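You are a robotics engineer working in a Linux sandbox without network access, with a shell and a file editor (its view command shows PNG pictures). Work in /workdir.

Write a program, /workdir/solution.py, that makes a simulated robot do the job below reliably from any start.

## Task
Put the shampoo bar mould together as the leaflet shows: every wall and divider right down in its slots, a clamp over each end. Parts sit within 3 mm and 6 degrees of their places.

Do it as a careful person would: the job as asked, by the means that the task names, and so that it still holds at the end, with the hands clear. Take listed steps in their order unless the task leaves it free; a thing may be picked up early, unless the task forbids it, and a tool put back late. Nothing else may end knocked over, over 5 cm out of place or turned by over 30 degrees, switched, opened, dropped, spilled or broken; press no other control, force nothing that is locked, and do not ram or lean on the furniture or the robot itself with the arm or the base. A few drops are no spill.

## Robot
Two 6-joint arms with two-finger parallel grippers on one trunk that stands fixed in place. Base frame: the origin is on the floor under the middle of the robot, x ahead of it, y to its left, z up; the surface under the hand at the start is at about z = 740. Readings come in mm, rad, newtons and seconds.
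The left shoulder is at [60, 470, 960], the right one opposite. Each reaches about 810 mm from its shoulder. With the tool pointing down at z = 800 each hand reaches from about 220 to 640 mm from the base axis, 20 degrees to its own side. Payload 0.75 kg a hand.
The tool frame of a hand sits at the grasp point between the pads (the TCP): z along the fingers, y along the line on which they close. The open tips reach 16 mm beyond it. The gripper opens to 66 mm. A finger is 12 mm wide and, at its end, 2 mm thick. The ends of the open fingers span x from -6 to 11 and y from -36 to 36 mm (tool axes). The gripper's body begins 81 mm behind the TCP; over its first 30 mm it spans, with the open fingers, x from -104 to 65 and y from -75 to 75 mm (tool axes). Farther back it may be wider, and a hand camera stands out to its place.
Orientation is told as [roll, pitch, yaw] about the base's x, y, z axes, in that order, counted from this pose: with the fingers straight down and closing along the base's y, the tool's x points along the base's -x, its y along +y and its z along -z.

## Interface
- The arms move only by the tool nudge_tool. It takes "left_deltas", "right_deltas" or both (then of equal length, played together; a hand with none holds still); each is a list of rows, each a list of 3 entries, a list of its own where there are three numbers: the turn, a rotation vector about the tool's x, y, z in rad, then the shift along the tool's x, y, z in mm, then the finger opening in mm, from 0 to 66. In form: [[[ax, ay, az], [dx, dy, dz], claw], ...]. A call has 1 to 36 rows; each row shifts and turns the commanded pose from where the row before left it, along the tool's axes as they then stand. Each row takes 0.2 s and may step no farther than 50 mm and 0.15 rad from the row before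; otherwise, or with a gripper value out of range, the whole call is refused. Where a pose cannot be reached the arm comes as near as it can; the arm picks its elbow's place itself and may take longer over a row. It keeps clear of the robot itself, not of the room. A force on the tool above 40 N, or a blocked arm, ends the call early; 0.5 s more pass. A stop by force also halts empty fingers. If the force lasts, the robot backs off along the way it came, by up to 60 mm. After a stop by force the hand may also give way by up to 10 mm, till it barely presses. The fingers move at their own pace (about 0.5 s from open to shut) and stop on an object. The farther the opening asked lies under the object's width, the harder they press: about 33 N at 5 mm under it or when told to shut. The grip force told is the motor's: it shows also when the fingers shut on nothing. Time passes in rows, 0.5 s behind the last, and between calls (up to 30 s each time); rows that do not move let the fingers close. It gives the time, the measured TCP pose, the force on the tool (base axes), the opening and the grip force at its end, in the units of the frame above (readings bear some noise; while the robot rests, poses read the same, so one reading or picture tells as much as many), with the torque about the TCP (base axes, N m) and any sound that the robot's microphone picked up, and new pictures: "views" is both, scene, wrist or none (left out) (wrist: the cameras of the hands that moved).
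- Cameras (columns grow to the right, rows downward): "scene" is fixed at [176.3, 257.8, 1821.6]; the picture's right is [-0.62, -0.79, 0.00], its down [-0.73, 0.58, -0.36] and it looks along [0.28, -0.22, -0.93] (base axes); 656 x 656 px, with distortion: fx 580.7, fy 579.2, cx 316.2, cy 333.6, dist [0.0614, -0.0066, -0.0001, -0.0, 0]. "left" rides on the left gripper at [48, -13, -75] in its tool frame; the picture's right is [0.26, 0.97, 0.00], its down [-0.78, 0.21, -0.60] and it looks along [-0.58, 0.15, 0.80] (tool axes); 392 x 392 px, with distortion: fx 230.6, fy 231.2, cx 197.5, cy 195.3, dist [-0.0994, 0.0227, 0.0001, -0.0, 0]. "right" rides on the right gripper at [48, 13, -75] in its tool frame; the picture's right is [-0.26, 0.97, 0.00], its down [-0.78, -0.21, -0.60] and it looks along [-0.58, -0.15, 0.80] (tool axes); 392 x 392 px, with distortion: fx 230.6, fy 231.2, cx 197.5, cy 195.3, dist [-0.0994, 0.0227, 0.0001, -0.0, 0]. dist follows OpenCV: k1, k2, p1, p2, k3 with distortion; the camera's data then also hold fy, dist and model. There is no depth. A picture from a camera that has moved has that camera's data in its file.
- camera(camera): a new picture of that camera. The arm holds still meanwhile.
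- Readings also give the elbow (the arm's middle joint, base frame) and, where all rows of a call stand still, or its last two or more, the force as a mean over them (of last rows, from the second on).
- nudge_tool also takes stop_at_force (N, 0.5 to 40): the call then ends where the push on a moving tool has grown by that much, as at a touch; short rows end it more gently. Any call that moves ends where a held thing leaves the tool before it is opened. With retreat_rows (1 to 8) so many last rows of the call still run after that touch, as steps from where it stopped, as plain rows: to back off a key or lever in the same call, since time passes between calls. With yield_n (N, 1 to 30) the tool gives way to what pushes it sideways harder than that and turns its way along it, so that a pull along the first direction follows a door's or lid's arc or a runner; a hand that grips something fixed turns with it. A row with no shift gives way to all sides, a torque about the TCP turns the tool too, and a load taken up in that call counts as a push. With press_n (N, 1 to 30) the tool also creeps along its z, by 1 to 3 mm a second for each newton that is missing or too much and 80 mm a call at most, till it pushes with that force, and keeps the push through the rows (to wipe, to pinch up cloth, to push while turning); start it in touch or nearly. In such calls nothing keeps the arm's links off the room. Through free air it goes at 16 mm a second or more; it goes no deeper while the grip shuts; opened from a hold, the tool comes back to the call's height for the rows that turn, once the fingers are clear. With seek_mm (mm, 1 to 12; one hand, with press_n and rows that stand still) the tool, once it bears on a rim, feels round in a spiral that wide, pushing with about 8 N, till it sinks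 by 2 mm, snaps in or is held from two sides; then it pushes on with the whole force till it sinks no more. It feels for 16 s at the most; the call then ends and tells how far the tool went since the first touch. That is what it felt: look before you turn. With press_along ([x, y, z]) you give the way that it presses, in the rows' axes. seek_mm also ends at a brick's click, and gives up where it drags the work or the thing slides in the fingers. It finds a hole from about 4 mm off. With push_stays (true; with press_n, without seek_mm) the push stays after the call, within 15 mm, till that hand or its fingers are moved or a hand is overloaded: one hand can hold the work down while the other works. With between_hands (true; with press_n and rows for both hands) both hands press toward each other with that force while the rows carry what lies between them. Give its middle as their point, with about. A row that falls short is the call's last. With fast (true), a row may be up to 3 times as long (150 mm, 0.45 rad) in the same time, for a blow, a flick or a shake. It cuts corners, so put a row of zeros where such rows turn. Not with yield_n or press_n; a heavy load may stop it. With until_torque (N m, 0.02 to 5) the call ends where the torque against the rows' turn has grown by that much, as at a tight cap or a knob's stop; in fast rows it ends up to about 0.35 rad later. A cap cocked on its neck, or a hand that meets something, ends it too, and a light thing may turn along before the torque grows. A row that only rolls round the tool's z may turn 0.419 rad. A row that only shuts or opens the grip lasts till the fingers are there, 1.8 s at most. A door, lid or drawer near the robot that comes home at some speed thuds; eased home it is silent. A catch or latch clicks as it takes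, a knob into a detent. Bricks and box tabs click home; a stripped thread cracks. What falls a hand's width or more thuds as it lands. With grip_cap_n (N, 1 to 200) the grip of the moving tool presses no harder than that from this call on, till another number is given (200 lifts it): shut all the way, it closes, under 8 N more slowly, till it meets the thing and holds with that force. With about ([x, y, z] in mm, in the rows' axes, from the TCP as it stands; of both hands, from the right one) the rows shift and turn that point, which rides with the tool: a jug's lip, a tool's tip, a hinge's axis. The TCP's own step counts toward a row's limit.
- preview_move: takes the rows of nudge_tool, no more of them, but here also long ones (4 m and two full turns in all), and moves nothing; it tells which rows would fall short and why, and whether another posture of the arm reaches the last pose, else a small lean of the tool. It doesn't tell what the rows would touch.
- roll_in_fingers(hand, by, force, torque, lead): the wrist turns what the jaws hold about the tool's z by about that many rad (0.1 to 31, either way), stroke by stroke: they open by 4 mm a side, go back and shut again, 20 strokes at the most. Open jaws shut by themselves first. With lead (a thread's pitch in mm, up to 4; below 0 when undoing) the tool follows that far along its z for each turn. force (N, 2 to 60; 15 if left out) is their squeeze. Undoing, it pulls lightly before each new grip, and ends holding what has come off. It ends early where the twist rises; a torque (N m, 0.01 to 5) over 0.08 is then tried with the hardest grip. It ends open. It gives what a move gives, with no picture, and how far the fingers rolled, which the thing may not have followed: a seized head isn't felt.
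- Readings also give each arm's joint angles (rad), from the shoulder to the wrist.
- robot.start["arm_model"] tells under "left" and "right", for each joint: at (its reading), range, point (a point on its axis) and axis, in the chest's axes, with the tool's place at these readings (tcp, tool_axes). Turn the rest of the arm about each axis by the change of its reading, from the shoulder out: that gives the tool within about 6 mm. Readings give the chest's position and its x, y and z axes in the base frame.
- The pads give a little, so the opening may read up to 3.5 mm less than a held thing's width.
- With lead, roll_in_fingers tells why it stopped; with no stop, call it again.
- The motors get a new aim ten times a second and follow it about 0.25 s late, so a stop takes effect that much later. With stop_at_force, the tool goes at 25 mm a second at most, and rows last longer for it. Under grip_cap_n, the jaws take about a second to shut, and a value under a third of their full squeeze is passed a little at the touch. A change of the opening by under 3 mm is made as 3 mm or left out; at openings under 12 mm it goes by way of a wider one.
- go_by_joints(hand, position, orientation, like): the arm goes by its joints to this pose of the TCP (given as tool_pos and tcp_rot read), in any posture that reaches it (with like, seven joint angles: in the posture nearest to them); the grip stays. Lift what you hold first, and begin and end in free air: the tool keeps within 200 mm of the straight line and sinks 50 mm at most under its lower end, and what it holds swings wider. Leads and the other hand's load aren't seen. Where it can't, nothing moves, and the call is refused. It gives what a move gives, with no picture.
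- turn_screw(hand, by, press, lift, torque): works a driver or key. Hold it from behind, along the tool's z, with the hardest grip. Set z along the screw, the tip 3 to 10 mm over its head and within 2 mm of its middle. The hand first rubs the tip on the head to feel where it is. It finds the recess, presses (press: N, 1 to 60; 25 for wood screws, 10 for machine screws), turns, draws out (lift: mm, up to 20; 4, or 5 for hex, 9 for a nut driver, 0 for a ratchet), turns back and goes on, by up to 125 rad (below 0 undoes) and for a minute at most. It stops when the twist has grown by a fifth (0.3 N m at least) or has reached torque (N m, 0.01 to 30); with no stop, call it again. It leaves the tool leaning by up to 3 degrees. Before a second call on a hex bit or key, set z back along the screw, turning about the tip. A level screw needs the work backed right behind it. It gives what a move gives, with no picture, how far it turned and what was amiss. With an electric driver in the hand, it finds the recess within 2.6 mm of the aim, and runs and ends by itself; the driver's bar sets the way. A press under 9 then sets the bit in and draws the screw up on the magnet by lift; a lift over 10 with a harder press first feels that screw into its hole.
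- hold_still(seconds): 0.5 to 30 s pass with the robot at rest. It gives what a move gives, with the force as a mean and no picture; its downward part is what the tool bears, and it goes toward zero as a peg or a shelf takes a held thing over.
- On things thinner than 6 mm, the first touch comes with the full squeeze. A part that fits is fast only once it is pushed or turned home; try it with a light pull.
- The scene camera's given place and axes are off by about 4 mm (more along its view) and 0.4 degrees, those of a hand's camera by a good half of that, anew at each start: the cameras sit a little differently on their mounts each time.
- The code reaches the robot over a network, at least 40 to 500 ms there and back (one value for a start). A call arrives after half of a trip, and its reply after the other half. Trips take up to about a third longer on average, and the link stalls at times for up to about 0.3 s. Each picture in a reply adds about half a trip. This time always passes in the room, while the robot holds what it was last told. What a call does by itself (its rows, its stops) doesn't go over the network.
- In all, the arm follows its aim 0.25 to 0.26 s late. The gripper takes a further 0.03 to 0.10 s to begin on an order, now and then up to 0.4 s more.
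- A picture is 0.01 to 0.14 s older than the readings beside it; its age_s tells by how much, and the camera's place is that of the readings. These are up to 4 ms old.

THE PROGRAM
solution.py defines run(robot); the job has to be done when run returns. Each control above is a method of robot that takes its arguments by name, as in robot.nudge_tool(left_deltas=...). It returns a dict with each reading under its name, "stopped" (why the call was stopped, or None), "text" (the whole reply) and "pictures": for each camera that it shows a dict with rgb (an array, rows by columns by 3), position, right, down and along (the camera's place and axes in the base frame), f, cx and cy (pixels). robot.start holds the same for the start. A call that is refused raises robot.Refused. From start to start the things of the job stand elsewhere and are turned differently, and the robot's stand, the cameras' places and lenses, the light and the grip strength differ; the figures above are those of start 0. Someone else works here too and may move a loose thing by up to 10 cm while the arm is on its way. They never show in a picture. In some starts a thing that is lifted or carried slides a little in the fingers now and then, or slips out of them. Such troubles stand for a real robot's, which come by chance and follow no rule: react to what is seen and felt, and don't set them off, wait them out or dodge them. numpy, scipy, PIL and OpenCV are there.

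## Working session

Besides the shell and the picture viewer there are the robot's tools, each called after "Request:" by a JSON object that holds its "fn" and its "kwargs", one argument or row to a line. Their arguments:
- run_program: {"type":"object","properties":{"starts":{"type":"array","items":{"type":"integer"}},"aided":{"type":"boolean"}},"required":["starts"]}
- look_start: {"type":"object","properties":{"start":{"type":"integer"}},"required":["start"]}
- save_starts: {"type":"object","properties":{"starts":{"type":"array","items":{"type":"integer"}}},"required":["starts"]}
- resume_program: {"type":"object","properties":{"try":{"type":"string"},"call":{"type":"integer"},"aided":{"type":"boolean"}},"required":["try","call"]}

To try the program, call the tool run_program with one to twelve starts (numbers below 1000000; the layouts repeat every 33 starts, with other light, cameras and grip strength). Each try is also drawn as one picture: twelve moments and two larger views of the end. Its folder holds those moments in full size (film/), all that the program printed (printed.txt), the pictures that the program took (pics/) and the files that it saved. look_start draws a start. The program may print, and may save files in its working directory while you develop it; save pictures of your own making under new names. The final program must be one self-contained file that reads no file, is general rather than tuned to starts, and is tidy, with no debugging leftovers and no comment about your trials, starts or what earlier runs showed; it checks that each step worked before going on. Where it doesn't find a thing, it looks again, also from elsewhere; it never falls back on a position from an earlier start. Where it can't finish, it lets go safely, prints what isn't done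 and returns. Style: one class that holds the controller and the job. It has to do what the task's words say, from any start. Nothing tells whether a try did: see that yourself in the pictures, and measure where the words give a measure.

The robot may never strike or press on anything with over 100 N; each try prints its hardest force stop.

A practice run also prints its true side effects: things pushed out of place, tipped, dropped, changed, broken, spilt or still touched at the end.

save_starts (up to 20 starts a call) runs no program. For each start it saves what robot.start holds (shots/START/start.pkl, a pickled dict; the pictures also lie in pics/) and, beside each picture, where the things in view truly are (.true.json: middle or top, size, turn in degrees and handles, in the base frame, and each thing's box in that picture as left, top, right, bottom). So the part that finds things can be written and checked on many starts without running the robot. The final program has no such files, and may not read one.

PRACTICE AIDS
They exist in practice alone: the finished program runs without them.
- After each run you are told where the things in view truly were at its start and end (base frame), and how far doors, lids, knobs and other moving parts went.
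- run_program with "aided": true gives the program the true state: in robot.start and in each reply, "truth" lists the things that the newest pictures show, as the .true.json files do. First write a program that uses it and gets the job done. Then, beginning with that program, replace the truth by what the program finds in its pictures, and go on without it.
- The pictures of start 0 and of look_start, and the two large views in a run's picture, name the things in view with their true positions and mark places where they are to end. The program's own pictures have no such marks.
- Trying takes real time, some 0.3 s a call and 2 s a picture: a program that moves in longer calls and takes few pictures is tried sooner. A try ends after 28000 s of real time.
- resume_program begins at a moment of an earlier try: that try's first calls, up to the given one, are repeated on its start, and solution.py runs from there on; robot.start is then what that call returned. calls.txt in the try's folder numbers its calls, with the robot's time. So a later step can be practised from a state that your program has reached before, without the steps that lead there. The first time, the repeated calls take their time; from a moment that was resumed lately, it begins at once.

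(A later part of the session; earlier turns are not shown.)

```bash
cd /workdir && cat src/d_vis.py
```

```text
# ---------------------------------------------------------------- seeing

FINGER_OPENINGS = (4, 30, 66)
# The two fingers in the left hand's picture at those openings; the right hand's picture is its mirror image.
FINGER_OUTLINES = np.array([
    [[(-9, 400), (-9, 180), (50, 163), (198, 141), (196, 160), (144, 400)],
     [(207, 400), (201, 162), (208, 145), (330, 226), (400, 236), (400, 400)]],
    [[(-9, 400), (-9, 154), (25, 160), (166, 134), (166, 152), (74, 400)],
     [(250, 400), (229, 173), (238, 152), (360, 232), (400, 238), (400, 400)]],
    [[(-9, 400), (-9, 135), (10, 133), (122, 123), (122, 148), (10, 400)],
     [(304, 400), (266, 182), (277, 163), (380, 220), (400, 220), (400, 400)]]], float)
# The edges of the open fingers that bound them in that picture, from end to end in the tool's frame.
FINGER_EDGES = np.array([[(12.4, -49.1, -8.6), (8.3, -35.6, 16.1)], [(7.1, -33.5, 16.2), (-2.2, -33.4, 16.2)],
                         [(-2.2, -33.6, 16.3), (-5.9, -33.6, -26.3)], [(8.5, 33.9, 16.2), (12.2, 50.5, -8.4)],
                         [(-2.2, 32.9, 16.3), (6.7, 32.9, 16.3)], [(-8.5, 33.0, -16.7), (-2.2, 33.3, 16.2)]])
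LINE_POINTS, LINE_POWER = 10, 0.6


def project(picture, X):
    xy = X[..., :2] / np.maximum(X[..., 2:], 1e-3)
    r2 = np.minimum((xy * xy).sum(-1, keepdims=True), 3.0)
    k1, k2 = picture['dist'][:2]
    return xy * (1 + r2 * (k1 + r2 * k2)) * [picture['f'], picture['fy']] + [picture['cx'], picture['cy']]


def unproject(picture, uv):
    xy = seen = (uv - [picture['cx'], picture['cy']]) / [picture['f'], picture['fy']]
    k1, k2 = picture['dist'][:2]
    for _ in range(8):
        r2 = (xy * xy).sum(-1, keepdims=True)
        xy = seen / (1 + r2 * (k1 + r2 * k2))
    return np.concatenate([xy, np.ones_like(xy[..., :1])], -1)


def camera_pose(picture):
    U, _, V = np.linalg.svd(np.array([picture['right'], picture['down'], picture['along']], float).T)
    return frame(picture['position'], U @ V)


def make_view(picture, camera, hand=None, opening=0.0):
    """A picture with its camera's body and with a mask over the hand's own fingers."""
    mask = np.zeros(picture['rgb'].shape[:2], np.uint8)
    if hand:
        outlines = np.tensordot([np.interp(opening, FINGER_OPENINGS, e) for e in np.eye(3)], FINGER_OUTLINES, 1)
        if hand == 'right':
            outlines[..., 0] = 2 * picture['cx'] - outlines[..., 0]
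        for outline in outlines:
            cv2.fillPoly(mask, [outline.round().astype(np.int32)], 1)
        mask = cv2.dilate(mask, np.ones((9, 9), np.uint8))
    return NS(picture=picture, camera=camera, image=picture['rgb'].astype(np.float32), mask=mask.astype(np.float32))


def unmasked(view):
    return NS(**{**vars(view), 'mask': 0 * view.mask})


def sample(image, uv):
    grid = uv.reshape(len(uv), -1, 2).astype(np.float32)
    values = cv2.remap(image, grid[..., 0], grid[..., 1], cv2.INTER_LINEAR, borderMode=cv2.BORDER_REPLICATE)
    return values.reshape(uv.shape[:-1] + image.shape[2:])


def cast(origin, rays, bodies):
    """What each ray meets first: how far along it, the material, the face's normal and the body's index."""
    far = np.where(rays[:, 2] < -1e-6, (TABLE_Z - 6 - origin[2]) / np.minimum(rays[:, 2], -1e-6), 1e6)
    material, normal, owner = np.full(len(rays), TABLE), np.tile([0., 0, 1], (len(rays), 1)), np.full(len(rays), -1)
    for i, b in enumerate(bodies):
        T = world(b)
        boxes, d = b.shape.boxes - apply(inv(T), origin), rays @ T[:3, :3]
        rate = 1 / np.where(np.abs(d) < 1e-9, 1e-9, d)
        t1, t2 = boxes[:, 0].min(0) * rate, boxes[:, 1].max(0) * rate
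        k = np.flatnonzero(np.maximum(np.minimum(t1, t2).max(1), 0) < np.maximum(t1, t2).min(1))
        t1, t2 = boxes[:, 0] * rate[k, None], boxes[:, 1] * rate[k, None]
        entry = np.minimum(t1, t2)
        near = entry.max(2)
        near[(near > np.maximum(t1, t2).min(2)) | (near < 0)] = np.inf
        n = np.flatnonzero(near.min(1) < far[k])
        k, box = k[n], near[n].argmin(1)
        axis = entry[n, box].argmax(1)
        far[k], material[k], owner[k] = near[n, box], b.shape.materials[box], i
        normal[k] = -T[:3, :3].T[axis] * np.sign(d[k, axis])[:, None]
    return far, material, normal, owner


def visible_edges(view, bodies, spacing=3.0):
    """Points on the model edges that a view should show, with the change of colour to expect across each."""
    picture, camera = view.picture, world(view.camera)
    to_camera, eye = inv(camera), camera[:3, 3]
    X, along, owner, line = [], [], [], []
    for i, b in enumerate(bodies):
        T = world(b)
        P, A = apply(T, b.shape.points), b.shape.along @ T[:3, :3].T
        length = np.linalg.norm(pixels(view, P + A * b.shape.step) - pixels(view, P), axis=1)
        k = in_sight(view, P) & (np.arange(len(P)) * .618034 % 1 < length / spacing)
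        X.append(P[k])
        along.append(A[k])
        owner.append(np.full(k.sum(), i))
        line.append(b.shape.line[k] + 1000 * i)
    X, along, owner, line = np.vstack(X), np.vstack(along), np.concatenate(owner), np.concatenate(line)
    k = cast(eye, X - eye, bodies)[0] > 1 - 1.0 / np.linalg.norm(X - eye, axis=1)
    X, along, owner, line = X[k], along[k], owner[k], line[k]
    C = apply(to_camera, X)
    uv = project(picture, C)
    tangent = project(picture, apply(to_camera, X + .5 * along)) - uv
    across = tangent[:, ::-1] * [1, -1] / (np.linalg.norm(tangent, axis=1, keepdims=True) + 1e-9)
    rays1, rays2 = [unproject(picture, uv + s * across) @ camera[:3, :3].T for s in (-1.2, 1.2)]
    (far1, m1, n1, o1), (far2, m2, n2, o2) = cast(eye, rays1, bodies), cast(eye, rays2, bodies)
    alike = (m1 == m2) & (np.abs((n1 * n2).sum(1)) > .9)
    drop = ((rays1 * far1[:, None] - rays2 * far2[:, None]) * n1).sum(1) * alike
    k = (~alike | (np.abs(drop) > 2)) & (np.minimum(far1, far2) > .93 * C[:, 2]) & ((o1 == owner) | (o2 == owner))
    k &= np.minimum(m1, m2) < BLACK
    change = COLOURS[m2] - COLOURS[m1]
    change[:, 0] += .3 * (np.abs(n2[:, 2]) - np.abs(n1[:, 2]) - np.sign(drop))
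    # The points of one line share their errors, so a long line counts for less than its length.
    weight = np.minimum(1, LINE_POINTS / np.bincount(line[k], minlength=1)[line[k]]) ** LINE_POWER
    return NS(X=X[k], owner=owner[k], uv=uv[k], across=across[k], change=change[k], same=(m1 == m2)[k], weight=weight,
              shiny=((m1 == STEEL) | (m2 == STEEL))[k])


def log_colour(rgb):
    return np.log(rgb + 8) @ OPPONENT.T.astype(np.float32)


def true_mount(picture, mount, hand):
    """A camera's pose on its tool, put right by where the open fingers show, dark against what is behind them."""
    X = np.linspace(FINGER_EDGES[:, 0], FINGER_EDGES[:, 1], 11, axis=1)[:, 1:-1] * [1, SIDE[hand], 1]
    along = np.diff(project(picture, apply(inv(mount), X[:, ::8])), axis=1)[:, None]
    outward = SIDE[hand] * along[..., ::-1] * [1, -1] / np.linalg.norm(along, axis=-1, keepdims=True)
    light, best = cv2.GaussianBlur(log_colour(picture['rgb'].astype(np.float32))[..., 0], (0, 0), .8), np.zeros(3)
    for pitch in (.8, .15):
        shifts = best + pitch * (np.indices((19, 19, 19)).reshape(3, -1).T - 9)
        uv = project(picture, apply(inv(mount), X[:, :, None] - shifts))
        step = sample(light, np.vstack(uv + 1.2 * outward)) - sample(light, np.vstack(uv - 1.2 * outward))
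        best = shifts[np.argmax(np.tanh(step / .6).mean(0) - 2e-4 * (shifts ** 2).sum(1))]
    return shifted(mount, best)


def edge_score(edges, step):
    """How well changes of colour, some for each edge point, agree with what is expected there (0 to 1)."""
    expected = edges.change
    light, hue = step[..., 0], np.linalg.norm(expected[:, 1:], axis=1, keepdims=True)
    by_hue = np.einsum('nsk,nk->ns', step[..., 1:], expected[:, 1:]) / np.maximum(hue, .1)
    sure = np.clip(np.abs(expected[:, :1]) / .5, 0, 1) * np.where(edges.shiny, .3, 1)[:, None]
    by_light = np.abs(light) * np.where(light * expected[:, :1] > 0, 1, 1 - sure)
    neutral = np.exp(-(step[..., 1] / (.25 + .5 * np.abs(light))) ** 2) * np.where(edges.same, .6, 1)[:, None]
    return np.where(hue > .4, np.tanh(np.maximum(by_hue, 0) / .3), np.tanh(by_light / .25) * neutral)


def match_edges(view, edges, reach):
    """The likeliest picture edges within reach pixels across each model edge: their offsets and scores."""
    s = np.arange(-reach - 2, reach + 2.1, .5)
    tangent = edges.across[:, ::-1] * [1, -1]
    grid = (edges.uv[:, None, None] + s[:, None, None] * edges.across[:, None, None]
            + np.array([[-1.3], [0], [1.3]]) * tangent[:, None, None])
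    rgb = sample(view.image, grid).mean(2)
    colour = log_colour(rgb)
    score = edge_score(edges, (colour[:, 8:] - colour[:, :-8] + colour[:, 6:-2] - colour[:, 2:-6]) / 2)
    slope = np.linalg.norm(rgb[:, 5:-3] - rgb[:, 3:-5], axis=2)
    a, b, c = slope[:, :-2], slope[:, 1:-1], slope[:, 2:]
    peak = (b > a) & (b >= c) & (b > 4) & (sample(view.mask, grid[:, 5:-5, 1]) < .5)
    score = score[:, 1:-1] * peak
    offset = s[5:-5] + .25 * (a - c) / np.minimum(a - 2 * b + c, -1e-6) * peak
    best = np.argsort(-score, 1)[:, :3 + reach // 6]
    return np.take_along_axis(offset, best, 1), np.take_along_axis(score, best, 1)


def edge_rates(view, edges, bodies, movers):
    """How far each edge point moves in the picture for a small twist of each mover."""
    to_camera = inv(world(view.camera))
    G = np.stack([((project(view.picture, apply(to_camera, edges.X + .1 * d)) - edges.uv) * edges.across).sum(1) / .1
                  for d in np.eye(3)], 1)
    rates = []
    for mover in movers:
        T = world(mover)
        sign = np.array([rides_on(b, mover) for b in bodies], float)[edges.owner] - rides_on(view.camera, mover)
        rates.append(sign[:, None] * np.hstack([G @ T[:3, :3], np.cross(edges.X - T[:3, 3], G) @ T[:3, :3]]))
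    return np.hstack(rates)


def fit(views, bodies, free, reaches=(14, 6, 3), starts=24):
    """Moves the free bodies, each given with the twists that are one standard deviation, until the model edges lie on the pictures'.

    Each body is left with the number of its edge points that are in view (seen) and that were found (hits).
    """
    movers = [b for b, _ in free]
    sigma = block_diag(*[S[:, S.any(0)] for _, S in free])
    x, origins, rng = np.zeros(sigma.shape[1]), [b.local for b in movers], np.random.default_rng(0)
    for b in bodies:
        b.seen = b.hits = 0
    for reach in reaches:
        found = [(view, edges) for view in views for edges in [visible_edges(view, bodies)] if len(edges.X) > 2]
        if not found:
            return 0.0
        J = np.vstack([edge_rates(view, edges, bodies, movers) for view, edges in found]) @ sigma
        offset, score = map(np.vstack, zip(*[match_edges(view, edges, reach) for view, edges in found]))
        worth = np.concatenate([edges.weight for _, edges in found])
        d = np.vstack([np.zeros(len(x)), rng.normal(size=((starts - 1) * (reach > 4), len(x)))])
        d *= np.minimum(1, .5 * reach / (np.sqrt(((d @ J.T) ** 2).mean(1, keepdims=True)) + 1e-9))
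        for width in np.geomspace(max(.7, reach / 4), .7, 9):
            miss = offset - (d @ J.T)[..., None]
            w = score * np.exp(-.5 * (miss / width) ** 2)
            total = w.sum(2)
            weight = total / (total + .15) * score.max(1) * worth / max(width, .8) ** 2
            pull = (w * miss).sum(2) / (total + 1e-9) * weight
            H = (J.T * weight[:, None]) @ J + np.eye(len(x))
            d = d + np.linalg.solve(H, (pull @ J - x - d)[..., None])[..., 0]
        miss = offset - (d @ J.T)[..., None]
        merit = (score * np.exp(-.5 * miss ** 2)).max(2) @ worth - .5 * ((x + d) ** 2).sum(1)
        best = merit.argmax()
        x += d[best]
        for b, origin, step in zip(movers, origins, (sigma @ x).reshape(-1, 6)):
            b.local = origin @ twist(step)
    hit, owner = ((np.abs(miss[best]) < 1.3) & (score > .15)).any(1), np.concatenate([edges.owner for _, edges in found])
    for i, b in enumerate(bodies):
        b.seen, b.hits = int((owner == i).sum()), int(hit[owner == i].sum())
    return merit[best]


def refit(views, bodies, b, S):
    """Fits one body anew from starts all round its pose, since other edges of it may show from there."""
    start, steps, fits = b.local, 2 * S.T[S.any(0)], []
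    for step in np.vstack([np.zeros(6), steps, -steps]):
        b.local = start @ twist(step)
        fits.append((fit(views, bodies, [(b, S)], (10, 4, 3), 12), b.local))
    b.local = max(fits, key=lambda f: f[0])[1]


def pixels(view, X):
    return project(view.picture, apply(inv(world(view.camera)), X))


def pixel_size(view, point):
    return np.linalg.norm(point - world(view.camera)[:3, 3], axis=-1) / view.picture['f']


def raster(zone, pitch, z):
    """Places all over a zone (x0, x1, y0, y1)."""
    return np.mgrid[zone[0]:zone[1]:pitch, zone[2]:zone[3]:pitch, z:z + 1].reshape(3, -1).T.astype(float)


def in_sight(view, X):
    C = apply(inv(world(view.camera)), X)
    uv, size = project(view.picture, C), np.array(view.mask.shape[::-1])
    seen = (C[:, 2] > 15) & (np.hypot(C[:, 0], C[:, 1]) < 1.6 * C[:, 2]) & (uv > 4).all(1) & (uv < size - 5).all(1)
    seen[seen] = view.mask[tuple(uv[seen].round().astype(int).T[::-1])] == 0
    return seen


def knob_likeness(view, knobs):
    """How much the picture looks at these places like a black spot of a knob's size (0 to 1; 0.4 where it cannot tell)."""
    radius, seen = 7 / pixel_size(view, knobs.mean(0)), in_sight(view, knobs)
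    colour = cv2.GaussianBlur(log_colour(view.image), (0, 0), .35 * radius)
    light = colour[..., 0]
    colour -= np.median(colour[light >= np.percentile(light[view.mask == 0], 70)], 0)
    ring = [np.roll(light, np.round(1.9 * radius * np.array([np.cos(a), np.sin(a)])).astype(int), (0, 1))
            for a in np.arange(10) * np.pi / 5]
    contrast = np.tanh(np.maximum(ring - light, 0) / .4).mean(0)
    spots = contrast * np.clip(-light / .6 - .5, 0, 1) * np.clip(1.6 - 3 * np.linalg.norm(colour[..., 1:], axis=2), 0, 1)
    return np.where(seen, spots[tuple((pixels(view, knobs).T[::-1] * seen).round().astype(int))], .4)


def distinct(scores, places, apart, count):
    """The indices of the best places that lie well apart."""
    scores, best = scores.copy(), []
    while len(best) < count and scores.max() > 0:
        best.append(scores.argmax())
        scores[np.linalg.norm(places - places[best[-1]], axis=1) < apart] = 0
    return best


def search(view, group, poses, places, pitch):
    """Tries each pose of a group's first body at each of the places; gives the best score and pose for each place."""
    scores, middle = np.zeros((len(poses), len(places))), places.mean(0)
    blur = .4 * pitch / pixel_size(view, middle)
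    colour = cv2.GaussianBlur(log_colour(view.image), (0, 0), blur)
    clear = cv2.copyMakeBorder(1 - view.mask[1:-1, 1:-1], 1, 1, 1, 1, cv2.BORDER_CONSTANT, value=0)
    for k, T in enumerate(poses):
        group[0].local = shifted(T, middle)
        edges = visible_edges(unmasked(view), group, 2 + 5 * blur)
        if len(edges.X) > 7:
            uv, across = pixels(view, edges.X[:, None] + places - middle), (.7 + blur) * edges.across[:, None]
            score = edge_score(edges, sample(colour, uv + across) - sample(colour, uv - across)) * sample(clear, uv)
            scores[k] = edges.weight @ score / edges.weight.sum()
    return scores.max(0), [poses[k] for k in scores.argmax(0)]


def strange_lines(view, known):
    """The direction of the lines in a picture that no known body explains, as vectors of twice their normal's angle."""
    down, right = np.gradient(cv2.GaussianBlur(log_colour(view.image), (0, 0), .7), axis=(0, 1))
    lines = np.dstack([(right ** 2 - down ** 2).sum(2), 2 * (right * down).sum(2)])
    lines /= (right ** 2 + down ** 2).sum(2, keepdims=True) + 1.6e-3
    lines *= cv2.copyMakeBorder(1 - view.mask[1:-1, 1:-1], 1, 1, 1, 1, cv2.BORDER_CONSTANT, value=0)[..., None]
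    for point in visible_edges(view, known, 1).uv.round().astype(int).tolist():
        cv2.circle(lines, point, 2, (0, 0), -1)
    return cv2.GaussianBlur(lines, (0, 0), 1.5)


def clamp_likeness(view, lines, T, places):
    """How well the steel edges of a clamp, in the pose T shifted to each of the places, lie on lines of a picture."""
    steel = np.flatnonzero(CLAMP.shape.points[:, 2] < 7)[::9]
    X = apply(T, CLAMP.shape.points[steel])[:, None] + places
    uv = pixels(view, X)
    x, y = np.moveaxis(pixels(view, X + CLAMP.shape.along[steel, None] @ T[:3, :3].T) - uv, 2, 0)
    return ((sample(lines, uv) * np.dstack([y * y - x * x, -2 * x * y])).sum(2) / (x * x + y * y + .01)).mean(0)
```

```bash
cd /workdir && cat src/e_motion.py src/f_find.py
```

```text
# ---------------------------------------------------------------- the controller and the job

class MouldBuilder:
    """Steers both arms and puts the mould together."""

    def __init__(self, robot):
        self.robot = robot
        self.reading = robot.start
        self.arms = {hand: self.new_arm(hand) for hand in HANDS}
        self.base = loose(BASE, name='base', hand=None)
        self.boards = {hand: loose(PARTS_BOARD, name='parts board', hand=hand, drawn=np.zeros(3)) for hand in HANDS}
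        self.parts = [loose(CLAMP.shape, name=CLAMP.name, hand=hand, kind=CLAMP) for hand in HANDS]
        for hand in HANDS:
            for kind, x, y in HOLDERS[hand]:
                home = flat(x, y, 9 + kind.height / 2)
                self.parts.append(body(kind.shape, home, self.boards[hand], name=kind.name, hand=hand, kind=kind, home=home))

    def new_arm(self, hand):
        self.reading = {**self.reading, **self.robot.camera(camera=hand)}
        read, picture = self.read_pose(hand), self.reading['pictures'][hand]
        tool = body(gripper(66), read)
        camera = body(None, true_mount(picture, inv(read) @ camera_pose(picture), hand), tool)
        return NS(tool=tool, camera=camera, held=None, plan=None, claw=66.0, command=read, command_known=False,
                  lag=np.r_[np.zeros(6), JOINT_PLAY], lag_doubt=np.diag(np.r_[np.full(6, 8e-3), 0.2 * JOINT_PLAY] ** 2),
                  shift=np.zeros(3), turn=np.eye(3), sightings=[])

    # ------------------------------------------------------------ moving

    def read_pose(self, hand):
        R = Rotation.from_euler('xyz', self.reading[hand + '_tcp_rot']).as_matrix() @ FINGERS_DOWN
        return frame(self.reading[hand + '_tool_pos'], R)

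    def pose(self, hand):
        """Where the tool truly is: its reading, put right by what the pictures have shown."""
        arm, T = self.arms[hand], self.read_pose(hand)
        return frame(T[:3, 3] + arm.shift, arm.turn @ T[:3, :3])

    def joints(self, hand, T):
        """The joint readings at which the tool is truly at T."""
        arm = self.arms[hand]
        return inverse(hand, frame(T[:3, 3] - arm.shift, arm.turn.T @ T[:3, :3]))

    def send(self, hand, commands):
        """Plays commanded poses, and tells whether all of them were played."""
        arm, rows = self.arms[hand], []
        for T in commands:
            start, d = arm.command, untwist(inv(arm.command) @ T)
            count = int(max(np.linalg.norm(d[:3]) / 45, np.linalg.norm(d[3:]) / 0.14)) + 1
            for k in range(1, count + 1):
                goal = start @ twist(d * k / count)
                step = untwist(inv(arm.command) @ goal)
                rows.append([step[3:].tolist(), step[:3].tolist(), float(arm.claw)])
                arm.command = goal
        done = True
        while rows and done:
            self.reading, rows = self.robot.nudge_tool(**{hand + '_deltas': rows[:36]}), rows[36:]
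            done = not self.reading['stopped'] and 'out of reach' not in self.reading['text']
        if not done:
            arm.command, arm.command_known = self.read_pose(hand), False
        arm.tool.local = self.pose(hand)
        return done

    def follow(self, hand, path, free=True):
        """Leads the joints through a path of readings. Each is commanded ahead by its sag and by its play."""
        arm = self.arms[hand]
        start = reached = inverse(hand, self.read_pose(hand))
        aim, way, run, commands = inverse(hand, arm.command), np.zeros(6), np.zeros(6), []
        for q in path:
            moves = (np.abs(q - reached) > 7e-4) | ((q - reached) * way > 0)
            run = np.where(moves & ((q - reached) * way <= 0), 0, run) + moves * np.abs(q - reached)
            way = np.where(moves, np.sign(q - reached), way)
            sag = arm.lag[:6] + usual_sag(q)
            taut = np.where(moves, reached + sag + 0.8 * way * arm.lag[6:], aim)
            if ((taut - aim) * way).max() > 8e-3 and np.abs(q - reached).max() < 0.04:
                commands.append(np.where((taut - aim) * way > 0, taut, aim))
            reached, aim = np.where(moves, q, reached), np.where(moves, q + sag + way * arm.lag[6:], aim)
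            commands.append(aim)
        done = self.send(hand, [forward(hand, np.clip(c, *COMMAND_RANGE)) for c in commands])
        if done and free:
            self.learn_lag(hand, start, way * (run > 3e-3))
        return done

    def learn_lag(self, hand, start, way):
        """One Kalman step on the sag and the play of the joints that have just slid in free air."""
        arm, q = self.arms[hand], inverse(hand, self.read_pose(hand))
        lag, moved = inverse(hand, arm.command) - q - usual_sag(q), way != 0
        arm.lag_doubt += np.diag(np.repeat([1, 0.01], 6)) * (3e-4 + 0.006 * np.linalg.norm(q - start)) ** 2
        scatter = np.linalg.pinv(joint_rates(hand, q) / np.repeat([0.35, 2.3e-3], 3)[:, None])
        noise = (scatter @ scatter.T + 7e-4 ** 2 * np.eye(6))[np.ix_(moved, moved)]
        H = np.hstack([np.eye(6), np.diag(way)])[moved]
        gain = arm.lag_doubt @ H.T @ np.linalg.inv(H @ arm.lag_doubt @ H.T + noise)
        arm.lag += gain @ np.clip(lag[moved] - H @ arm.lag, -0.025, 0.025)
        arm.lag_doubt -= gain @ H @ arm.lag_doubt
        arm.lag[6:] = np.clip(arm.lag[6:], 0.4 * JOINT_PLAY, 2 * JOINT_PLAY)

    def line(self, hand, start, goals, step):
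        """The joints along straight lines through true poses, about step mm apart."""
        path = []
        for goal in goals:
            d = untwist(inv(start) @ goal)
            count = int(max(np.linalg.norm(d[:3]), 200 * np.linalg.norm(d[3:])) / step) + 1
            path += [self.joints(hand, self.within_reach(hand, blend(start, goal, k / count))) for k in range(1, count + 1)]
            start = goal
        return path

    def glide(self, hand, *goals, step=8.0, free=True):
        return self.follow(hand, self.line(hand, self.pose(hand), goals, step), free)

    def slide(self, hand, *shifts, step=3.0):
        """Shifts the command without turning it, which the arm follows best."""
        commands = [self.arms[hand].command]
        for shift in shifts:
            count = int(np.linalg.norm(shift) / step) + 1
            commands += [shifted(commands[-1], np.asarray(shift) * k / count) for k in range(1, count + 1)]
        return self.send(hand, commands[1:])

    def creep(self, hand, way):
        """Goes along a way in short steps until the tool meets something, and tells whether it has."""
        count = round(np.linalg.norm(way) / 2)
        self.slide(hand, 2 * way / count, step=2)
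        before = np.array(self.reading[hand + '_contact_force'])
        for _ in range(count - 2):
            done = self.slide(hand, way / count, step=1.2)
            if not done or (before - self.reading[hand + '_contact_force']) @ way / np.linalg.norm(way) > 7:
                return True
        return False

    def settle(self, hand, goal, heading=(0, 0, -1), points=((0, 0, 0),), within=0.6, tries=4):
        """Brings the given points of the tool over their goals, with the play taken up for a move along heading."""
        q = self.joints(hand, goal)
        run_up = 6e-3 * np.sign(self.joints(hand, shifted(goal, heading)) - q)
        for k in range(tries):
            self.follow(hand, self.line(hand, self.pose(hand), [goal], 8)[:-1] + [q - run_up, q - run_up / 2, q])
            miss = apply(self.pose(hand), points) - apply(goal, points)
            if np.linalg.norm(miss * [1, 1, 0.4], axis=1).max() < within * (1 + 0.2 * k):
                break

    def within_reach(self, hand, T, room=0.0):
        """The pose drawn toward the shoulder as far as the arm needs."""
        toward = (shoulder(hand) - wrist_of(T)) * [1, 1, 0]
        for _ in range(150):
            q = self.joints(hand, T)
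            if q[1] + room < JOINT_RANGE[1, 1] and q[2] - room > JOINT_RANGE[0, 2]:
                break
            T = shifted(T, toward / np.linalg.norm(toward))
        return T

    def travel(self, hand, goal):
        """Goes up, across above everything, and down to a pose."""
        arm = self.arms[hand]
        if arm.sightings:
            T, shift, turn = min(reversed(arm.sightings), key=lambda s: pose_distance(s[0], goal))
            swing = rot((0, 0, bearing(hand, goal) - bearing(hand, T)))
            arm.shift, arm.turn = swing @ shift, swing @ turn @ swing.T
        start = self.pose(hand)
        up, over = [self.within_reach(hand, shifted(T, (0, 0, max(0, TRAVEL_Z - T[2, 3])))) for T in (start, goal)]
        turn = wrap(np.arctan2(*over[1::-1, 1]) - np.arctan2(*up[1::-1, 1]))
        ways = [self.swing(hand, up, over, angle) for angle in (turn, turn - 2 * np.pi * np.sign(turn))]
        ways = [way for way in ways if min(map(joint_room, way)) > -0.02 and np.abs(np.diff(way, axis=0)).max() < 0.5]
        ends = self.joints(hand, up), self.joints(hand, over)
        across = ways[0] if ways else list(np.linspace(*ends, int(np.abs(ends[1] - ends[0]).max() / 0.08) + 2))
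        done = self.follow(hand, self.line(hand, start, [up], 20) + across)
        if done and not arm.command_known:
            self.go_by_joints(hand, across[-1])
        require(done and self.glide(hand, goal, step=15), f'the {hand} arm was stopped on its way')

    def swing(self, hand, start, goal, angle):
        """The joints for a straight move of the wrist while the hand turns by an angle about the vertical."""
        rest = rotvec(start[:3, :3].T @ rot((0, 0, -angle)) @ goal[:3, :3])
        span = max(np.linalg.norm(wrist_of(goal) - wrist_of(start)) / 28, abs(angle) / 0.11, np.linalg.norm(rest) / 0.08)
        path = []
        for share in (1 - np.cos(np.linspace(0, np.pi, int(1.3 * span) + 2))) / 2:
            R = rot((0, 0, share * angle)) @ start[:3, :3] @ rot(share * rest)
            wrist = wrist_of(start) * (1 - share) + wrist_of(goal) * share
            path.append(self.joints(hand, frame(wrist + HAND * R[:, 2], R)))
        return path

    def go_by_joints(self, hand, q):
        """Moves by an absolute command, after which the commanded pose is known."""
        arm, T = self.arms[hand], forward(hand, q)
        angles = Rotation.from_matrix(T[:3, :3] @ FINGERS_DOWN).as_euler('xyz')
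        try:
            self.reading = self.robot.go_by_joints(hand=hand, position=T[:3, 3].tolist(), orientation=angles.tolist(),
                                                   like=np.insert(q, 2, 0).tolist())
        except self.robot.Refused:
            return
        arm.command_known = not self.reading['stopped']
        arm.command = T if arm.command_known else self.read_pose(hand)
        arm.tool.local = self.pose(hand)

    def set_claw(self, hand, opening):
        arm = self.arms[hand]
        arm.claw = opening
        self.send(hand, [arm.command] * 2)
        return self.reading[hand + '_width']

    def lift(self, hand, height, step=8.0):
        return self.glide(hand, shifted(self.pose(hand), (0, 0, height)), step=step, free=False)

    def park(self, hand):
        """Takes a hand out of the way of the other one and of the scene camera."""
        arm = self.arms[hand]
        x, y, z = (130, 170, 970) if arm.held is None else (270, 300, 960)
        goal = flat(x, y * SIDE[hand], z) @ flat(0, 0, 0, -SIDE[hand] * (1.3 if arm.held is None else 0.7)) @ frame(r=FINGERS_DOWN)
        if pose_distance(goal, self.pose(hand)) > 40:
            self.travel(hand, goal)

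    # ------------------------------------------------------------ looking

    def picture(self, name):
        """A new view from a camera, with the robot masked out."""
        self.reading = {**self.reading, **self.robot.camera(camera=name)}
        picture = self.reading['pictures'][name]
        if name in HANDS:
            arm, opening = self.arms[name], self.reading[name + '_width']
            arm.tool.local, arm.tool.shape = self.pose(name), gripper(opening)
            return make_view(picture, arm.camera, name, opening)
        view = make_view(picture, body(None, camera_pose(picture)))
        for *middle, radius in np.vstack([arm_balls(hand, self.pose(hand)) for hand in HANDS]):
            cv2.circle(view.mask, pixels(view, middle).round().astype(int).tolist(), int(radius / pixel_size(view, middle)), 1, -1)
        return view

    def things(self):
        return [self.base, *self.boards.values(), *self.parts]

    def bodies(self):
        """The things whose places are known."""
        return [b for b in self.things() if root(b).found]

    def tools(self):
        return [arm.tool for arm in self.arms.values()]

    def group(self, thing):
        return [thing] + [p for p in self.parts if p.parent is thing]

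    def clarity(self, thing, caution=5):
        """The share of a thing's edges that the last fit has found; it is less if only few were in view."""
        group = self.group(thing)
        return sum(b.hits for b in group) / (sum(b.seen for b in group) + caution)

    def freedom(self, b):
        """The twists by which a body may be off its supposed pose."""
        if b.parent is None:
            return level_freedom(b, b.doubt, 0.012 * b.doubt, 0.5 * (b.shape is CLAMP.shape))
        if b.parent is self.base:
            sunk = b.doubt * (b.home is None)
            return footed_freedom(b.kind, (0.6, 0.3 + 0.2 * sunk, sunk, 0.015, 0.008 * sunk, 0.003))
        if b.parent.shape is PARTS_BOARD:
            return footed_freedom(b.kind, (1.5, 0.7, 0, 0.3 / b.kind.thick, 0, 0.006))
        return np.diag([2 * b.doubt, 1.0, 2 * b.doubt, 0.008, 0.025 * b.doubt, 0.008])

    def tool_doubt(self, hand):
        """How far a tool may be off its supposed pose, by how near to it earlier pictures were taken."""
        arm = self.arms[hand]
        ways = [pose_distance(T, arm.tool.local) for T, _, _ in arm.sightings] or [1e3]
        return min(7, 0.8 + 0.02 * min(ways) + min(2.5, 0.03 * ways[-1]))

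    def look(self, hands, *things):
        """Fits these hands and all that is near the things to new pictures; tells how clearly the things were seen, if at all."""
        views, middle = [self.picture(hand) for hand in hands], world(things[0])[:3, 3]
        near = [b for b in self.bodies() if any(np.linalg.norm(world(c)[:3, 3] - middle) < 260 for c in self.group(b))]
        for part in near:
            if part.home is not None and part is not things[0]:
                part.local = blend(part.home, part.local, 0.5)
        movers = [self.arms[hand].tool for hand in hands] + near
        doubts = [self.tool_doubt(hand) for hand in hands]
        freedoms = [np.diag(np.repeat([doubt, 0.005 * doubt if self.arms[hand].sightings else 0.06], 3))
                    for hand, doubt in zip(hands, doubts)] + [self.freedom(b) for b in near]
        doubt, before = max(doubts + [1.5 * thing.doubt for thing in things]), [b.local for b in movers]
        clarity, poses = 0.0, before
        for stretch, alone in itertools.product((1, 3), (False, True)):
            free = [(b, S * stretch ** any(rides_on(t, b) for t in (*things, *self.tools()))) for b, S in zip(movers, freedoms)]
            if alone:
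                refit(views, near + self.tools(), things[0], self.freedom(things[0]))
                reaches = (4, 3)
            else:
                for b, T in zip(movers, before):
                    b.local = T
                reaches = (40, 16, 6, 3) if doubt * stretch > 3 else (20, 8, 4, 3) if doubt > 2 else (8, 4, 3)
            fit(views, near + self.tools(), free, reaches)
            if min(map(self.clarity, things)) > clarity + 0.04:
                clarity, poses = min(map(self.clarity, things)), [b.local for b in movers]
            if clarity > 0.75:
                break
        seen = clarity > (0.68 if things[0].parent is None and things[0].shape is CLAMP.shape else 0.55)
        for b, T in zip(movers, poses if seen else before):
            b.local = T
        if not seen:
            return 0.0
        for thing in things:
            thing.doubt = root(thing).doubt = 0.7
        for hand in hands:
            arm, read = self.arms[hand], self.read_pose(hand)
            arm.shift, arm.turn = arm.tool.local[:3, 3] - read[:3, 3], arm.tool.local[:3, :3] @ read[:3, :3].T
            arm.sightings.append((arm.tool.local, arm.shift, arm.turn))
        return clarity

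    def confirm(self, hand, thing):
        """Looks at a thing, which has to be sought anew if it is not where it should be."""
        if not self.look([hand], thing):
            root(thing).found = False
            raise RuntimeError(f'the {thing.name} is not where it was')

    def view_pose(self, hand, target, distance):
        """A pose from which a hand looks down on the target, past its fingertips."""
        T = flat(0, 0, 0, bearing(hand, frame(target))) @ hold((0, 0, 0), 0.05)
        T = shifted(T, target - apply(T @ self.arms[hand].camera.local, distance * np.array([0, -0.35, 0.94])))
        return self.within_reach(hand, shifted(T, (0, 0, max(0, TRAVEL_Z - 20 - T[2, 3]))))

    def watch_pose(self, hand, target, others):
        """A pose from which this hand sees the target past its fingertips, clear of the other hand's poses."""
        camera, options = self.arms[hand].camera.local, []
        theirs = np.vstack([apply(T, HAND_BALLS[:, :3]) for T in others])
        radii = HAND_BALLS[:, 3:] + np.tile(HAND_BALLS[:, 3], len(others))
        for lean, distance in itertools.product((0.3, 0.45, 0.6, 0.75, 0.9), range(190, 380, 10)):
            T = flat(0, 0, 0, bearing(hand, frame(target))) @ hold((0, 0, 0), lean)
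            T = shifted(T, target - apply(T @ camera, distance * np.array([0.05 * SIDE[hand], -0.38, 0.92])))
            room = (np.linalg.norm(apply(T, HAND_BALLS[:, :3])[:, None] - theirs, axis=2) - radii).min()
            faults = max(0, 25 - room) + max(0, 862 - T[2, 3]) + 200 * max(0, 0.08 - joint_room(self.joints(hand, T)))
            options.append((distance + 20 * faults + 80 * lean, T))
        return min(options, key=lambda o: o[0])[1]

    # ------------------------------------------------------------ finding

    def zone(self, thing):
        """The part of the bench (x0, x1, y0, y1) on which a thing's middle is sought."""
        if thing is self.base:
            return 260, 720, -220, 260
        if thing.shape is PARTS_BOARD:
            return 400, 720, *sorted(SIDE[thing.hand] * np.array([60, 580]))
        x, y, _ = world(thing)[:3, 3] if thing.local[2, 3] else apply(world(self.boards[thing.hand]), (0, -140, 0))
        return x - 180, x + 180, y - 180, y + 180

    def candidates(self, view, thing):
        """The poses in which a view may show the base or a board, with their merits, the best first."""
        yaws = WORK_YAW + np.arange(-1.57, 1.57, 0.09) if thing is self.base else np.arange(-2.2, -0.93, 0.07)
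        group, places, found = self.group(thing), raster(self.zone(thing), 9, TABLE_Z), []
        places = places[in_sight(unmasked(view), places)]
        if len(places):
            scores, poses = search(view, group, [flat(0, 0, 0, yaw) for yaw in yaws], places, 9)
            for k in distinct(scores, places, 25, 4):
                thing.local = shifted(poses[k], places[k])
                fit([view], group, [(thing, level_freedom(thing, 8, 0.06, 0.6))], (round(16 / pixel_size(view, places[k])), 4, 3))
                found.append((self.clarity(thing, 20), on_table(thing.local)))
        return sorted(found, key=lambda f: -f[0])

    def knob_places(self, views, target, hidden):
        """Likely places for a clamp's knob near a target, with their odds; if it is hidden, it hangs in the mould."""
        if hidden:
            knobs = apply(world(self.base), np.vstack([raster((-130, 130, -55, 55), 4, z) for z in (62, 70, 78)]))
            knobs = knobs[np.linalg.norm(knobs - target, axis=1) < 130]
            return knobs, np.ones(len(knobs))
        x, y, _ = target
        knobs = np.vstack([raster((x - 150, x + 150, y - 150, y + 150), 4, TABLE_Z + z) for z in range(7, 115, 8)])
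        odds = np.prod([knob_likeness(view, knobs) for view in views], 0)
        for other in self.bodies():
            odds *= other.shape is not CLAMP.shape or np.linalg.norm(knobs - apply(world(other), KNOB), axis=1) > 25
        best = np.argsort(-odds)[:min(3000, (odds > 0.2).sum())]
        return knobs[best], odds[best]

    def clamp_candidates(self, views, clamp, target):
        """The poses in which two views may show a clamp near the target, with their merits, the best first."""
        near = [b for b in self.bodies() if np.linalg.norm(world(b)[:3, 3] - target) < 300]
        lines, found = [strange_lines(view, near + self.tools()) for view in views], []
        for roll, pitch in CLAMP_RESTS:
            knobs, odds = self.knob_places(views, target, roll > 3)
            if any(merit > 0.78 for merit, _ in found) or not len(knobs):
                continue
            poses = [frame(r=Rotation.from_euler('xyz', (roll, pitch, yaw)).as_matrix()) @ frame(-KNOB)
                     for yaw in np.arange(0, 2 * np.pi if pitch or 1 < roll < 2 else np.pi, 0.08)]
            scores = np.array([sum(clamp_likeness(*pair, T, knobs) for pair in zip(views, lines)) for T in poses])
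            for k in distinct(scores.max(0) * odds ** 0.5, knobs, 15, 4):
                clamp.local = shifted(poses[scores[:, k].argmax()], knobs[k])
                for reaches in ((10, 5), (5, 3)):
                    fit(views, near + [clamp], [(clamp, np.diag([4, 4, 4, 0.04, 0.06, 0.06]))], reaches, 12)
                found.append((self.clarity(clamp, 30), clamp.local))
        return sorted(found, key=lambda f: -f[0])

    def close_look(self, thing, target):
        """Goes to look for a thing at a target, from two sides if it is a clamp, and gives its candidates."""
        hand = min((hand for hand in HANDS if self.arms[hand].held is None), key=lambda hand: np.linalg.norm(shoulder(hand) - target))
        marks = [b for b in (self.base, *self.boards.values()) if b.found]
        self.park(OTHER[hand])
        self.arms[hand].claw = 66.0
        if thing.shape is not CLAMP.shape:
            self.travel(hand, self.view_pose(hand, target, 330))
            return self.candidates(self.picture(hand), thing)
        middle, views = self.view_pose(hand, target, 235), []
        for aside in (-35, 35):
            self.travel(hand, self.within_reach(hand, middle @ frame((0, aside, 0))))
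            self.look([hand], min(marks, key=lambda b: np.linalg.norm(world(b)[:3, 3] - target)))
            views.append(self.picture(hand))
            views[-1].camera = body(None, world(views[-1].camera))
        if hand != thing.hand:
            self.park(hand)
        return self.clamp_candidates(views, thing, target)

    def seek(self, thing, scene):
        """Finds a loose thing: in the scene's picture if that shows it well, else from close by, likely places first."""
        before, places, visited = thing.local, raster(self.zone(thing), 3, TABLE_Z + 40), []
        middle, found = places.mean(0), [] if thing.shape is CLAMP.shape else self.candidates(scene, thing)
        targets = [T[:3, 3] for _, T in found[:3]]
        if thing.shape is CLAMP.shape:
            odds = knob_likeness(scene, places) * np.exp(-0.5 * (np.linalg.norm(places - middle, axis=1) / 110) ** 2)
            targets = list(places[distinct(odds, places, 60, 2)])
        targets += sorted(middle + raster((-100, 101, -100, 101), 100, 0), key=lambda place: np.linalg.norm(place - middle))
        while not found or found[0][0] < 0.73:
            thing.local = before
            targets = [np.maximum(place, (DECK_X + 60, -np.inf, 0)) for place in targets]
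            targets = [place for place in targets if all(np.linalg.norm(place - seen) > 45 for seen in visited)]
            require(targets, f'the {thing.name} is not to be found')
            visited.append(targets[0])
            found = self.close_look(thing, targets[0])
        thing.local, thing.found, thing.doubt = found[0][1], True, 5.0

    def survey(self):
        """Finds what is needed and has no known place."""
        lost = [b for b in self.things() if b.parent is None and not b.found]
        lost = [b for b in lost if b.shape is not PARTS_BOARD or len(self.group(b)) > 1 or b.drawn.any()]
        if lost:
            for hand in HANDS:
                self.park(hand)
            scene = self.picture('scene')
            for thing in lost:
                self.seek(thing, scene)
```

```bash
cd /workdir && cat src/z_dev.py modes/drop.py build.py sm.py
```

```text
# ======== dev only
import time, pickle, traceback, builtins
LOG = [None]
def print(*a, **k): builtins.print(*a, file=LOG[0], flush=True, **k)
np.set_printoptions(precision=1, suppress=True, linewidth=200)
def F(v, n=1): return '[' + ' '.join('%.*f' % (n, x) for x in np.ravel(v)) + ']'
NAMES = {id(SIDE_WALL): 'side', id(END_WALL): 'end', id(LONG_DIVIDER): 'long', id(SHORT_DIVIDER): 'short', id(CLAMP): 'clamp'}
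def name_of(b):
    return NAMES[id(b.kind)] if hasattr(b, 'kind') else 'base' if b.shape is BASE else 'board' if b.shape is PARTS_BOARD else 'tool'
def draw(view, bodies, text='', sc=1.5):
    im = cv2.resize(view.picture['rgb'][..., ::-1], None, fx=sc, fy=sc, interpolation=cv2.INTER_CUBIC)
    e = visible_edges(view, bodies)
    if len(e.X) > 2:
        o, s = match_edges(view, e, 3)
        for u, h in zip((e.uv + .5) * sc - .5, ((np.abs(o) < 1.3) & (s > .15)).any(1)):
            im[int(round(u[1])), int(round(u[0]))] = (0, 255, 0) if h else (0, 0, 255)
    cv2.putText(im, text, (4, 14), 0, 0.45, (0, 255, 255), 1)
    return im

TRUE_NAMES = dict(side='mould side', end='mould end', long='long divider', short='short divider', clamp='mould clamp')
import io
def shared():
    d = dict(BASE=BASE, PARTS_BOARD=PARTS_BOARD)
    for n in ('SIDE_WALL', 'END_WALL', 'LONG_DIVIDER', 'SHORT_DIVIDER', 'CLAMP'):
        d[n] = globals()[n]; d[n + '.shape'] = globals()[n].shape
    return d
def dumps(x):
    ids = {id(v): n for n, v in shared().items()}
    f = io.BytesIO(); p = pickle.Pickler(f); p.persistent_id = lambda o: ids.get(id(o))
    p.dump(x); return f.getvalue()
def loads(b):
    p = pickle.Unpickler(io.BytesIO(b)); p.persistent_load = lambda n: shared()[n]
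    return p.load()

class Dev(MouldBuilder):
    shot = 0
    taken = {}
    truths = []
    def send(self, hand, commands):
        ok = super().send(hand, commands)
        if not ok: print('  !! stop', hand, F(self.pose(hand)[:3, 3], 0), 't', self.reading['time_s'], str(self.reading['stopped']).split('(the read')[0][-50:], [l[-75:] for l in self.reading['text'].split('\n') if 'reach' in l])
        if 'thud' in self.reading['text']: print('  !! thud', self.reading['time_s'])
        return ok
    def picture(self, name):
        view = super().picture(name)
        self.taken[name] = view.picture
        self.truths = self.truths + list(self.reading.get('truth') or [])
        return view
    def true_miss(self, focus):
        """estimated minus true place of the focus, relative to what it is measured against, in the focus's axes"""
        def find(b, names):
            c = [t for t in self.truths if t['name'] == names]
            return min(c, key=lambda t: np.linalg.norm(np.array(t['centre']) - world(b)[:3, 3]), default=None)
        if not hasattr(focus, 'kind'):
            t = find(focus, 'mould base' if focus is self.base else 'parts board')
            return '' if t is None else 'abs ' + F(world(focus)[:2, 3] - t['centre'][:2]) + ' yaw %.0f true %.0f' % (np.degrees(yaw_of(world(focus))), t['yaw'])
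        t = find(focus, TRUE_NAMES[name_of(focus)])
        if t is None: return ''
        d = world(focus)[:3, 3] - t['centre']
        if any(focus.parent is x for x in self.tools()) or focus.parent is self.base:
            tb = find(self.base, 'mould base')
            if tb is not None:
                return 'rel ' + F(world(focus)[:3, :3].T @ (d - (world(self.base)[:3, 3] + (0, 0, 12) - tb['centre'])))
        return 'abs ' + F(d) + ' dyaw %.0f tilt %.0f' % (np.degrees(wrap(yaw_of(world(focus)) - np.radians(t['yaw']), np.pi)), t.get('tilt', 0))
    def snapshot(self, *args):
        self.shot += 1
        return dumps(({n: v for n, v in self.__dict__.items() if n not in ('robot', 'taken', 'reading', 'truths')}, *args))
    def save(self, state, taken):
        if type(self.robot).__name__ != 'Fake':
            pickle.dump((state, {n: v for n, v in self.reading.items() if n != 'pictures'}, {n: {**p, 'rgb': cv2.imencode('.png', p['rgb'])[1]} for n, p in taken.items()}, self.truths), open('look_%03d.pkl' % self.shot, 'wb'))
    def look(self, hands, *things):
        t = time.process_time()
        before = {h: self.pose(h) for h in hands}
        state = self.snapshot(hands, things)
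        self.taken, self.truths, self.views = {}, [], []
        for b in self.bodies(): b.seen = b.hits = 0
        result = super().look(hands, *things)
        self.save(state, self.taken)
        print('    L%d%s %s %.2f %s' % (self.shot, '' if result else ' FAIL', name_of(things[0]), result, self.true_miss(things[0])), '#',
              ' '.join('%s%s %d/%d' % ('*' * (b is things[0]), name_of(b), b.hits, b.seen) for b in self.bodies() if b.seen), '%.1fs' % (time.process_time() - t),
              *['%s jump %s %s q %s' % (h, F((self.pose(h) - before[h])[:3, 3]), F(np.degrees(rotvec(self.pose(h)[:3, :3] @ before[h][:3, :3].T))), F(inverse(h, self.read_pose(h)), 2)) for h in hands])
        return result
    def candidates(self, view, thing):
        name = [n for n, p in self.taken.items() if p is view.picture] or ['scene']
        self.save(self.snapshot(name, [thing]), {name[0]: view.picture})
        found = super().candidates(view, thing)
        before = thing.local
        if found: thing.local = found[0][1]
        print('    C%d %s %s %s %s' % (self.shot, name[0], name_of(thing), F([f[0] for f in found[:1] + [g for g in found if pose_distance(g[1], found[0][1]) > 25][:1]], 2), self.true_miss(thing)))
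        thing.local = before
        return found
    def clamp_candidates(self, views, clamp, target):
        t = time.process_time()
        state = self.snapshot([world(v.camera) for v in views], clamp, target, [v.mask.astype(np.uint8) for v in views])
        self.save(state, {k: v.picture for k, v in enumerate(views)})
        found = super().clamp_candidates(views, clamp, target)
        before = clamp.local
        if found: clamp.local = found[0][1]
        print('    K%d at %s %s %s up %s %.0fs' % (self.shot, F(target[:2], 0), F([f[0] for f in found[:1] + [g for g in found if pose_distance(g[1], found[0][1]) > 25 and pose_distance(g[1] @ flat(0, 0, 0, np.pi), found[0][1]) > 25][:1]], 2), self.true_miss(clamp), F(clamp.local[2, :3], 2), time.process_time() - t))
        clamp.local = before
        return found
    def centre(self, hand, clamp, plan):
        n = self.shot
        super().centre(hand, clamp, plan)
        self.note('centre%d' % (self.shot - n), hand, clamp, plan)
    def note(self, tag, hand, part, plan):
        d = self.misses(part, plan.seat)[::-int(plan.near_end)] * [plan.near_end, 1, 1]
        print('  %-8s near %s far %s F %s' % (tag, F(d[0]), F(d[1]), F(self.reading[hand + '_contact_force'], 0)), '# slip', F(untwist(plan.grip @ part.local) * [1, 1, 1, 57, 57, 57]))
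    def enter(self, hand, part, plan, dither):
        n = self.shot
        ok = super().enter(hand, part, plan, dither)
        self.note('%s%d %s' % ('in' if ok else '!! NOT IN', self.shot - n - 1, name_of(part)), hand, part, plan)
        return ok
    def lower(self, hand, part, plan):
        t = self.reading['time_s']
        ok = super().lower(hand, part, plan)
        self.note('%sdown %.0fs' % ('' if ok else '!! NOT ', self.reading['time_s'] - t), hand, part, plan)
        return ok
    def sits_well(self, part, seat):
        ok = super().sits_well(part, seat)
        if self.shot != getattr(self, 'sat', 0): print('  sits' if ok else '  !! sits not', F(self.misses(part, seat)))
        self.sat = self.shot
        return ok
    def pick(self, hand, part, seats):
        print('== pick', hand, name_of(part), F(world(part)[:3, 3], 0), 't', self.reading['time_s'])
        super().pick(hand, part, seats)
        plan = self.arms[hand].plan
        print('  plan cost %.2f tilt %.0f lean %.0f tips %s w %.1f # q %s' % (plan.cost, np.degrees(plan.tilt), np.degrees(np.arcsin(plan.grip[2, 0])), F(apply(plan.grip, (0, 0, 16)), 0), self.reading[hand + '_width'], F(self.joints(hand, world(self.base) @ plan.seat @ plan.grip), 2)))
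    def pull(self, hand, thing, grip, width, route):
        print('== pull', hand, name_of(thing), F(world(thing)[:2, 3]), '%.0f' % np.degrees(yaw_of(world(thing))), '->', F(route[-1][:2, 3]), '%.0f' % np.degrees(yaw_of(route[-1])), 'room', F([self.room_round(thing, T) for T in route], 0))
        super().pull(hand, thing, grip, width, route)
        print('   now', F(world(thing)[:2, 3]), '%.0f' % np.degrees(yaw_of(world(thing))))
    def stand_up(self, hand, clamp):
        print('== stand up', hand)
        super().stand_up(hand, clamp)
    def persist(self, step, *a):
        def logged(*a):
            try:
                return step(*a)
            except Exception as e:
                print('  !! SETBACK', str(e), 't', self.reading['time_s'], 'L', self.shot, *['%s w %.1f z %.0f' % (h[0], self.reading[h + '_width'], self.pose(h)[2, 3]) for h in HANDS])
                if not isinstance(e, RuntimeError): print(traceback.format_exc())
                raise
        return super().persist(logged, *a)

def run(robot):
    LOG[0] = open('log.txt', 'w')
    m = Dev(robot)
    m.build()
    print('== end t', m.reading['time_s'], 'fitted', sum(map(m.fitted, m.parts)))

TRIES = 9
class Dropper(Dev):
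    fuse = None
    def pick(self, hand, part, seats):
        super().pick(hand, part, seats)
        if part.kind is CLAMP and LEFT[hand] > 0:
            self.fuse = int(np.random.default_rng(int(self.reading['time_s'] * 10)).integers(3, 36))
    def send(self, hand, commands):
        arm = self.arms[hand]
        if self.fuse is not None and arm.held is not None and arm.held.kind is CLAMP:
            if self.fuse < len(commands):
                super().send(hand, commands[:self.fuse])
                self.fuse = None
                for arm.claw in (30.0, 0.0):
                    super().send(hand, [arm.command] * 3)
                LEFT[hand] -= 1
                print('== DROP', hand, F(world(arm.held)[:3, 3], 0), 'on base', F(apply(inv(world(self.base)), world(arm.held)[:3, 3]), 0))
                arm.command, arm.command_known = self.read_pose(hand), False
                return False
            self.fuse -= len(commands)
        return super().send(hand, commands)
LEFT = {}
def run(robot):
    LOG[0] = open('log.txt', 'w')
    LEFT.update(left=2, right=2)
    m = Dropper(robot)
    m.build()
    print('== end t', m.reading['time_s'], 'fitted', sum(map(m.fitted, m.parts)))
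import sys,glob,os
files=sorted(glob.glob('/workdir/src/[a-y]_*.py'))
s=''.join(open(f).read() for f in files)
dev=open('/workdir/src/z_dev.py').read()
open('/workdir/core.py','w').write(s+dev)
extra=''.join(open('/workdir/modes/%s.py'%a).read() for a in sys.argv[1:] if a!='final')
open('/workdir/solution.py','w').write(s if 'final' in sys.argv else s+dev+extra)
import sys,glob,re
# sm.py run start [-v | -q]: view of a log (-q: only trouble and steps; -v: all)
for f in sorted(glob.glob('runs/%03d_start%s/log.txt'%(int(sys.argv[1]),sys.argv[2].replace('all','*')))):
    print('#####',f)
    for l in open(f):
        l=l.rstrip()
        if '-v' not in sys.argv: l=l.split(' #')[0]
        if '-q' in sys.argv and not re.search(r'!!|FAIL|== end|Not done|== stand|== pull \w+ board|Error',l): continue
        print(l[:400 if '-v' in sys.argv else 170])
```

```bash
cd /workdir && python build.py drop && python -c "import solution"
```

```text
(no output)
```

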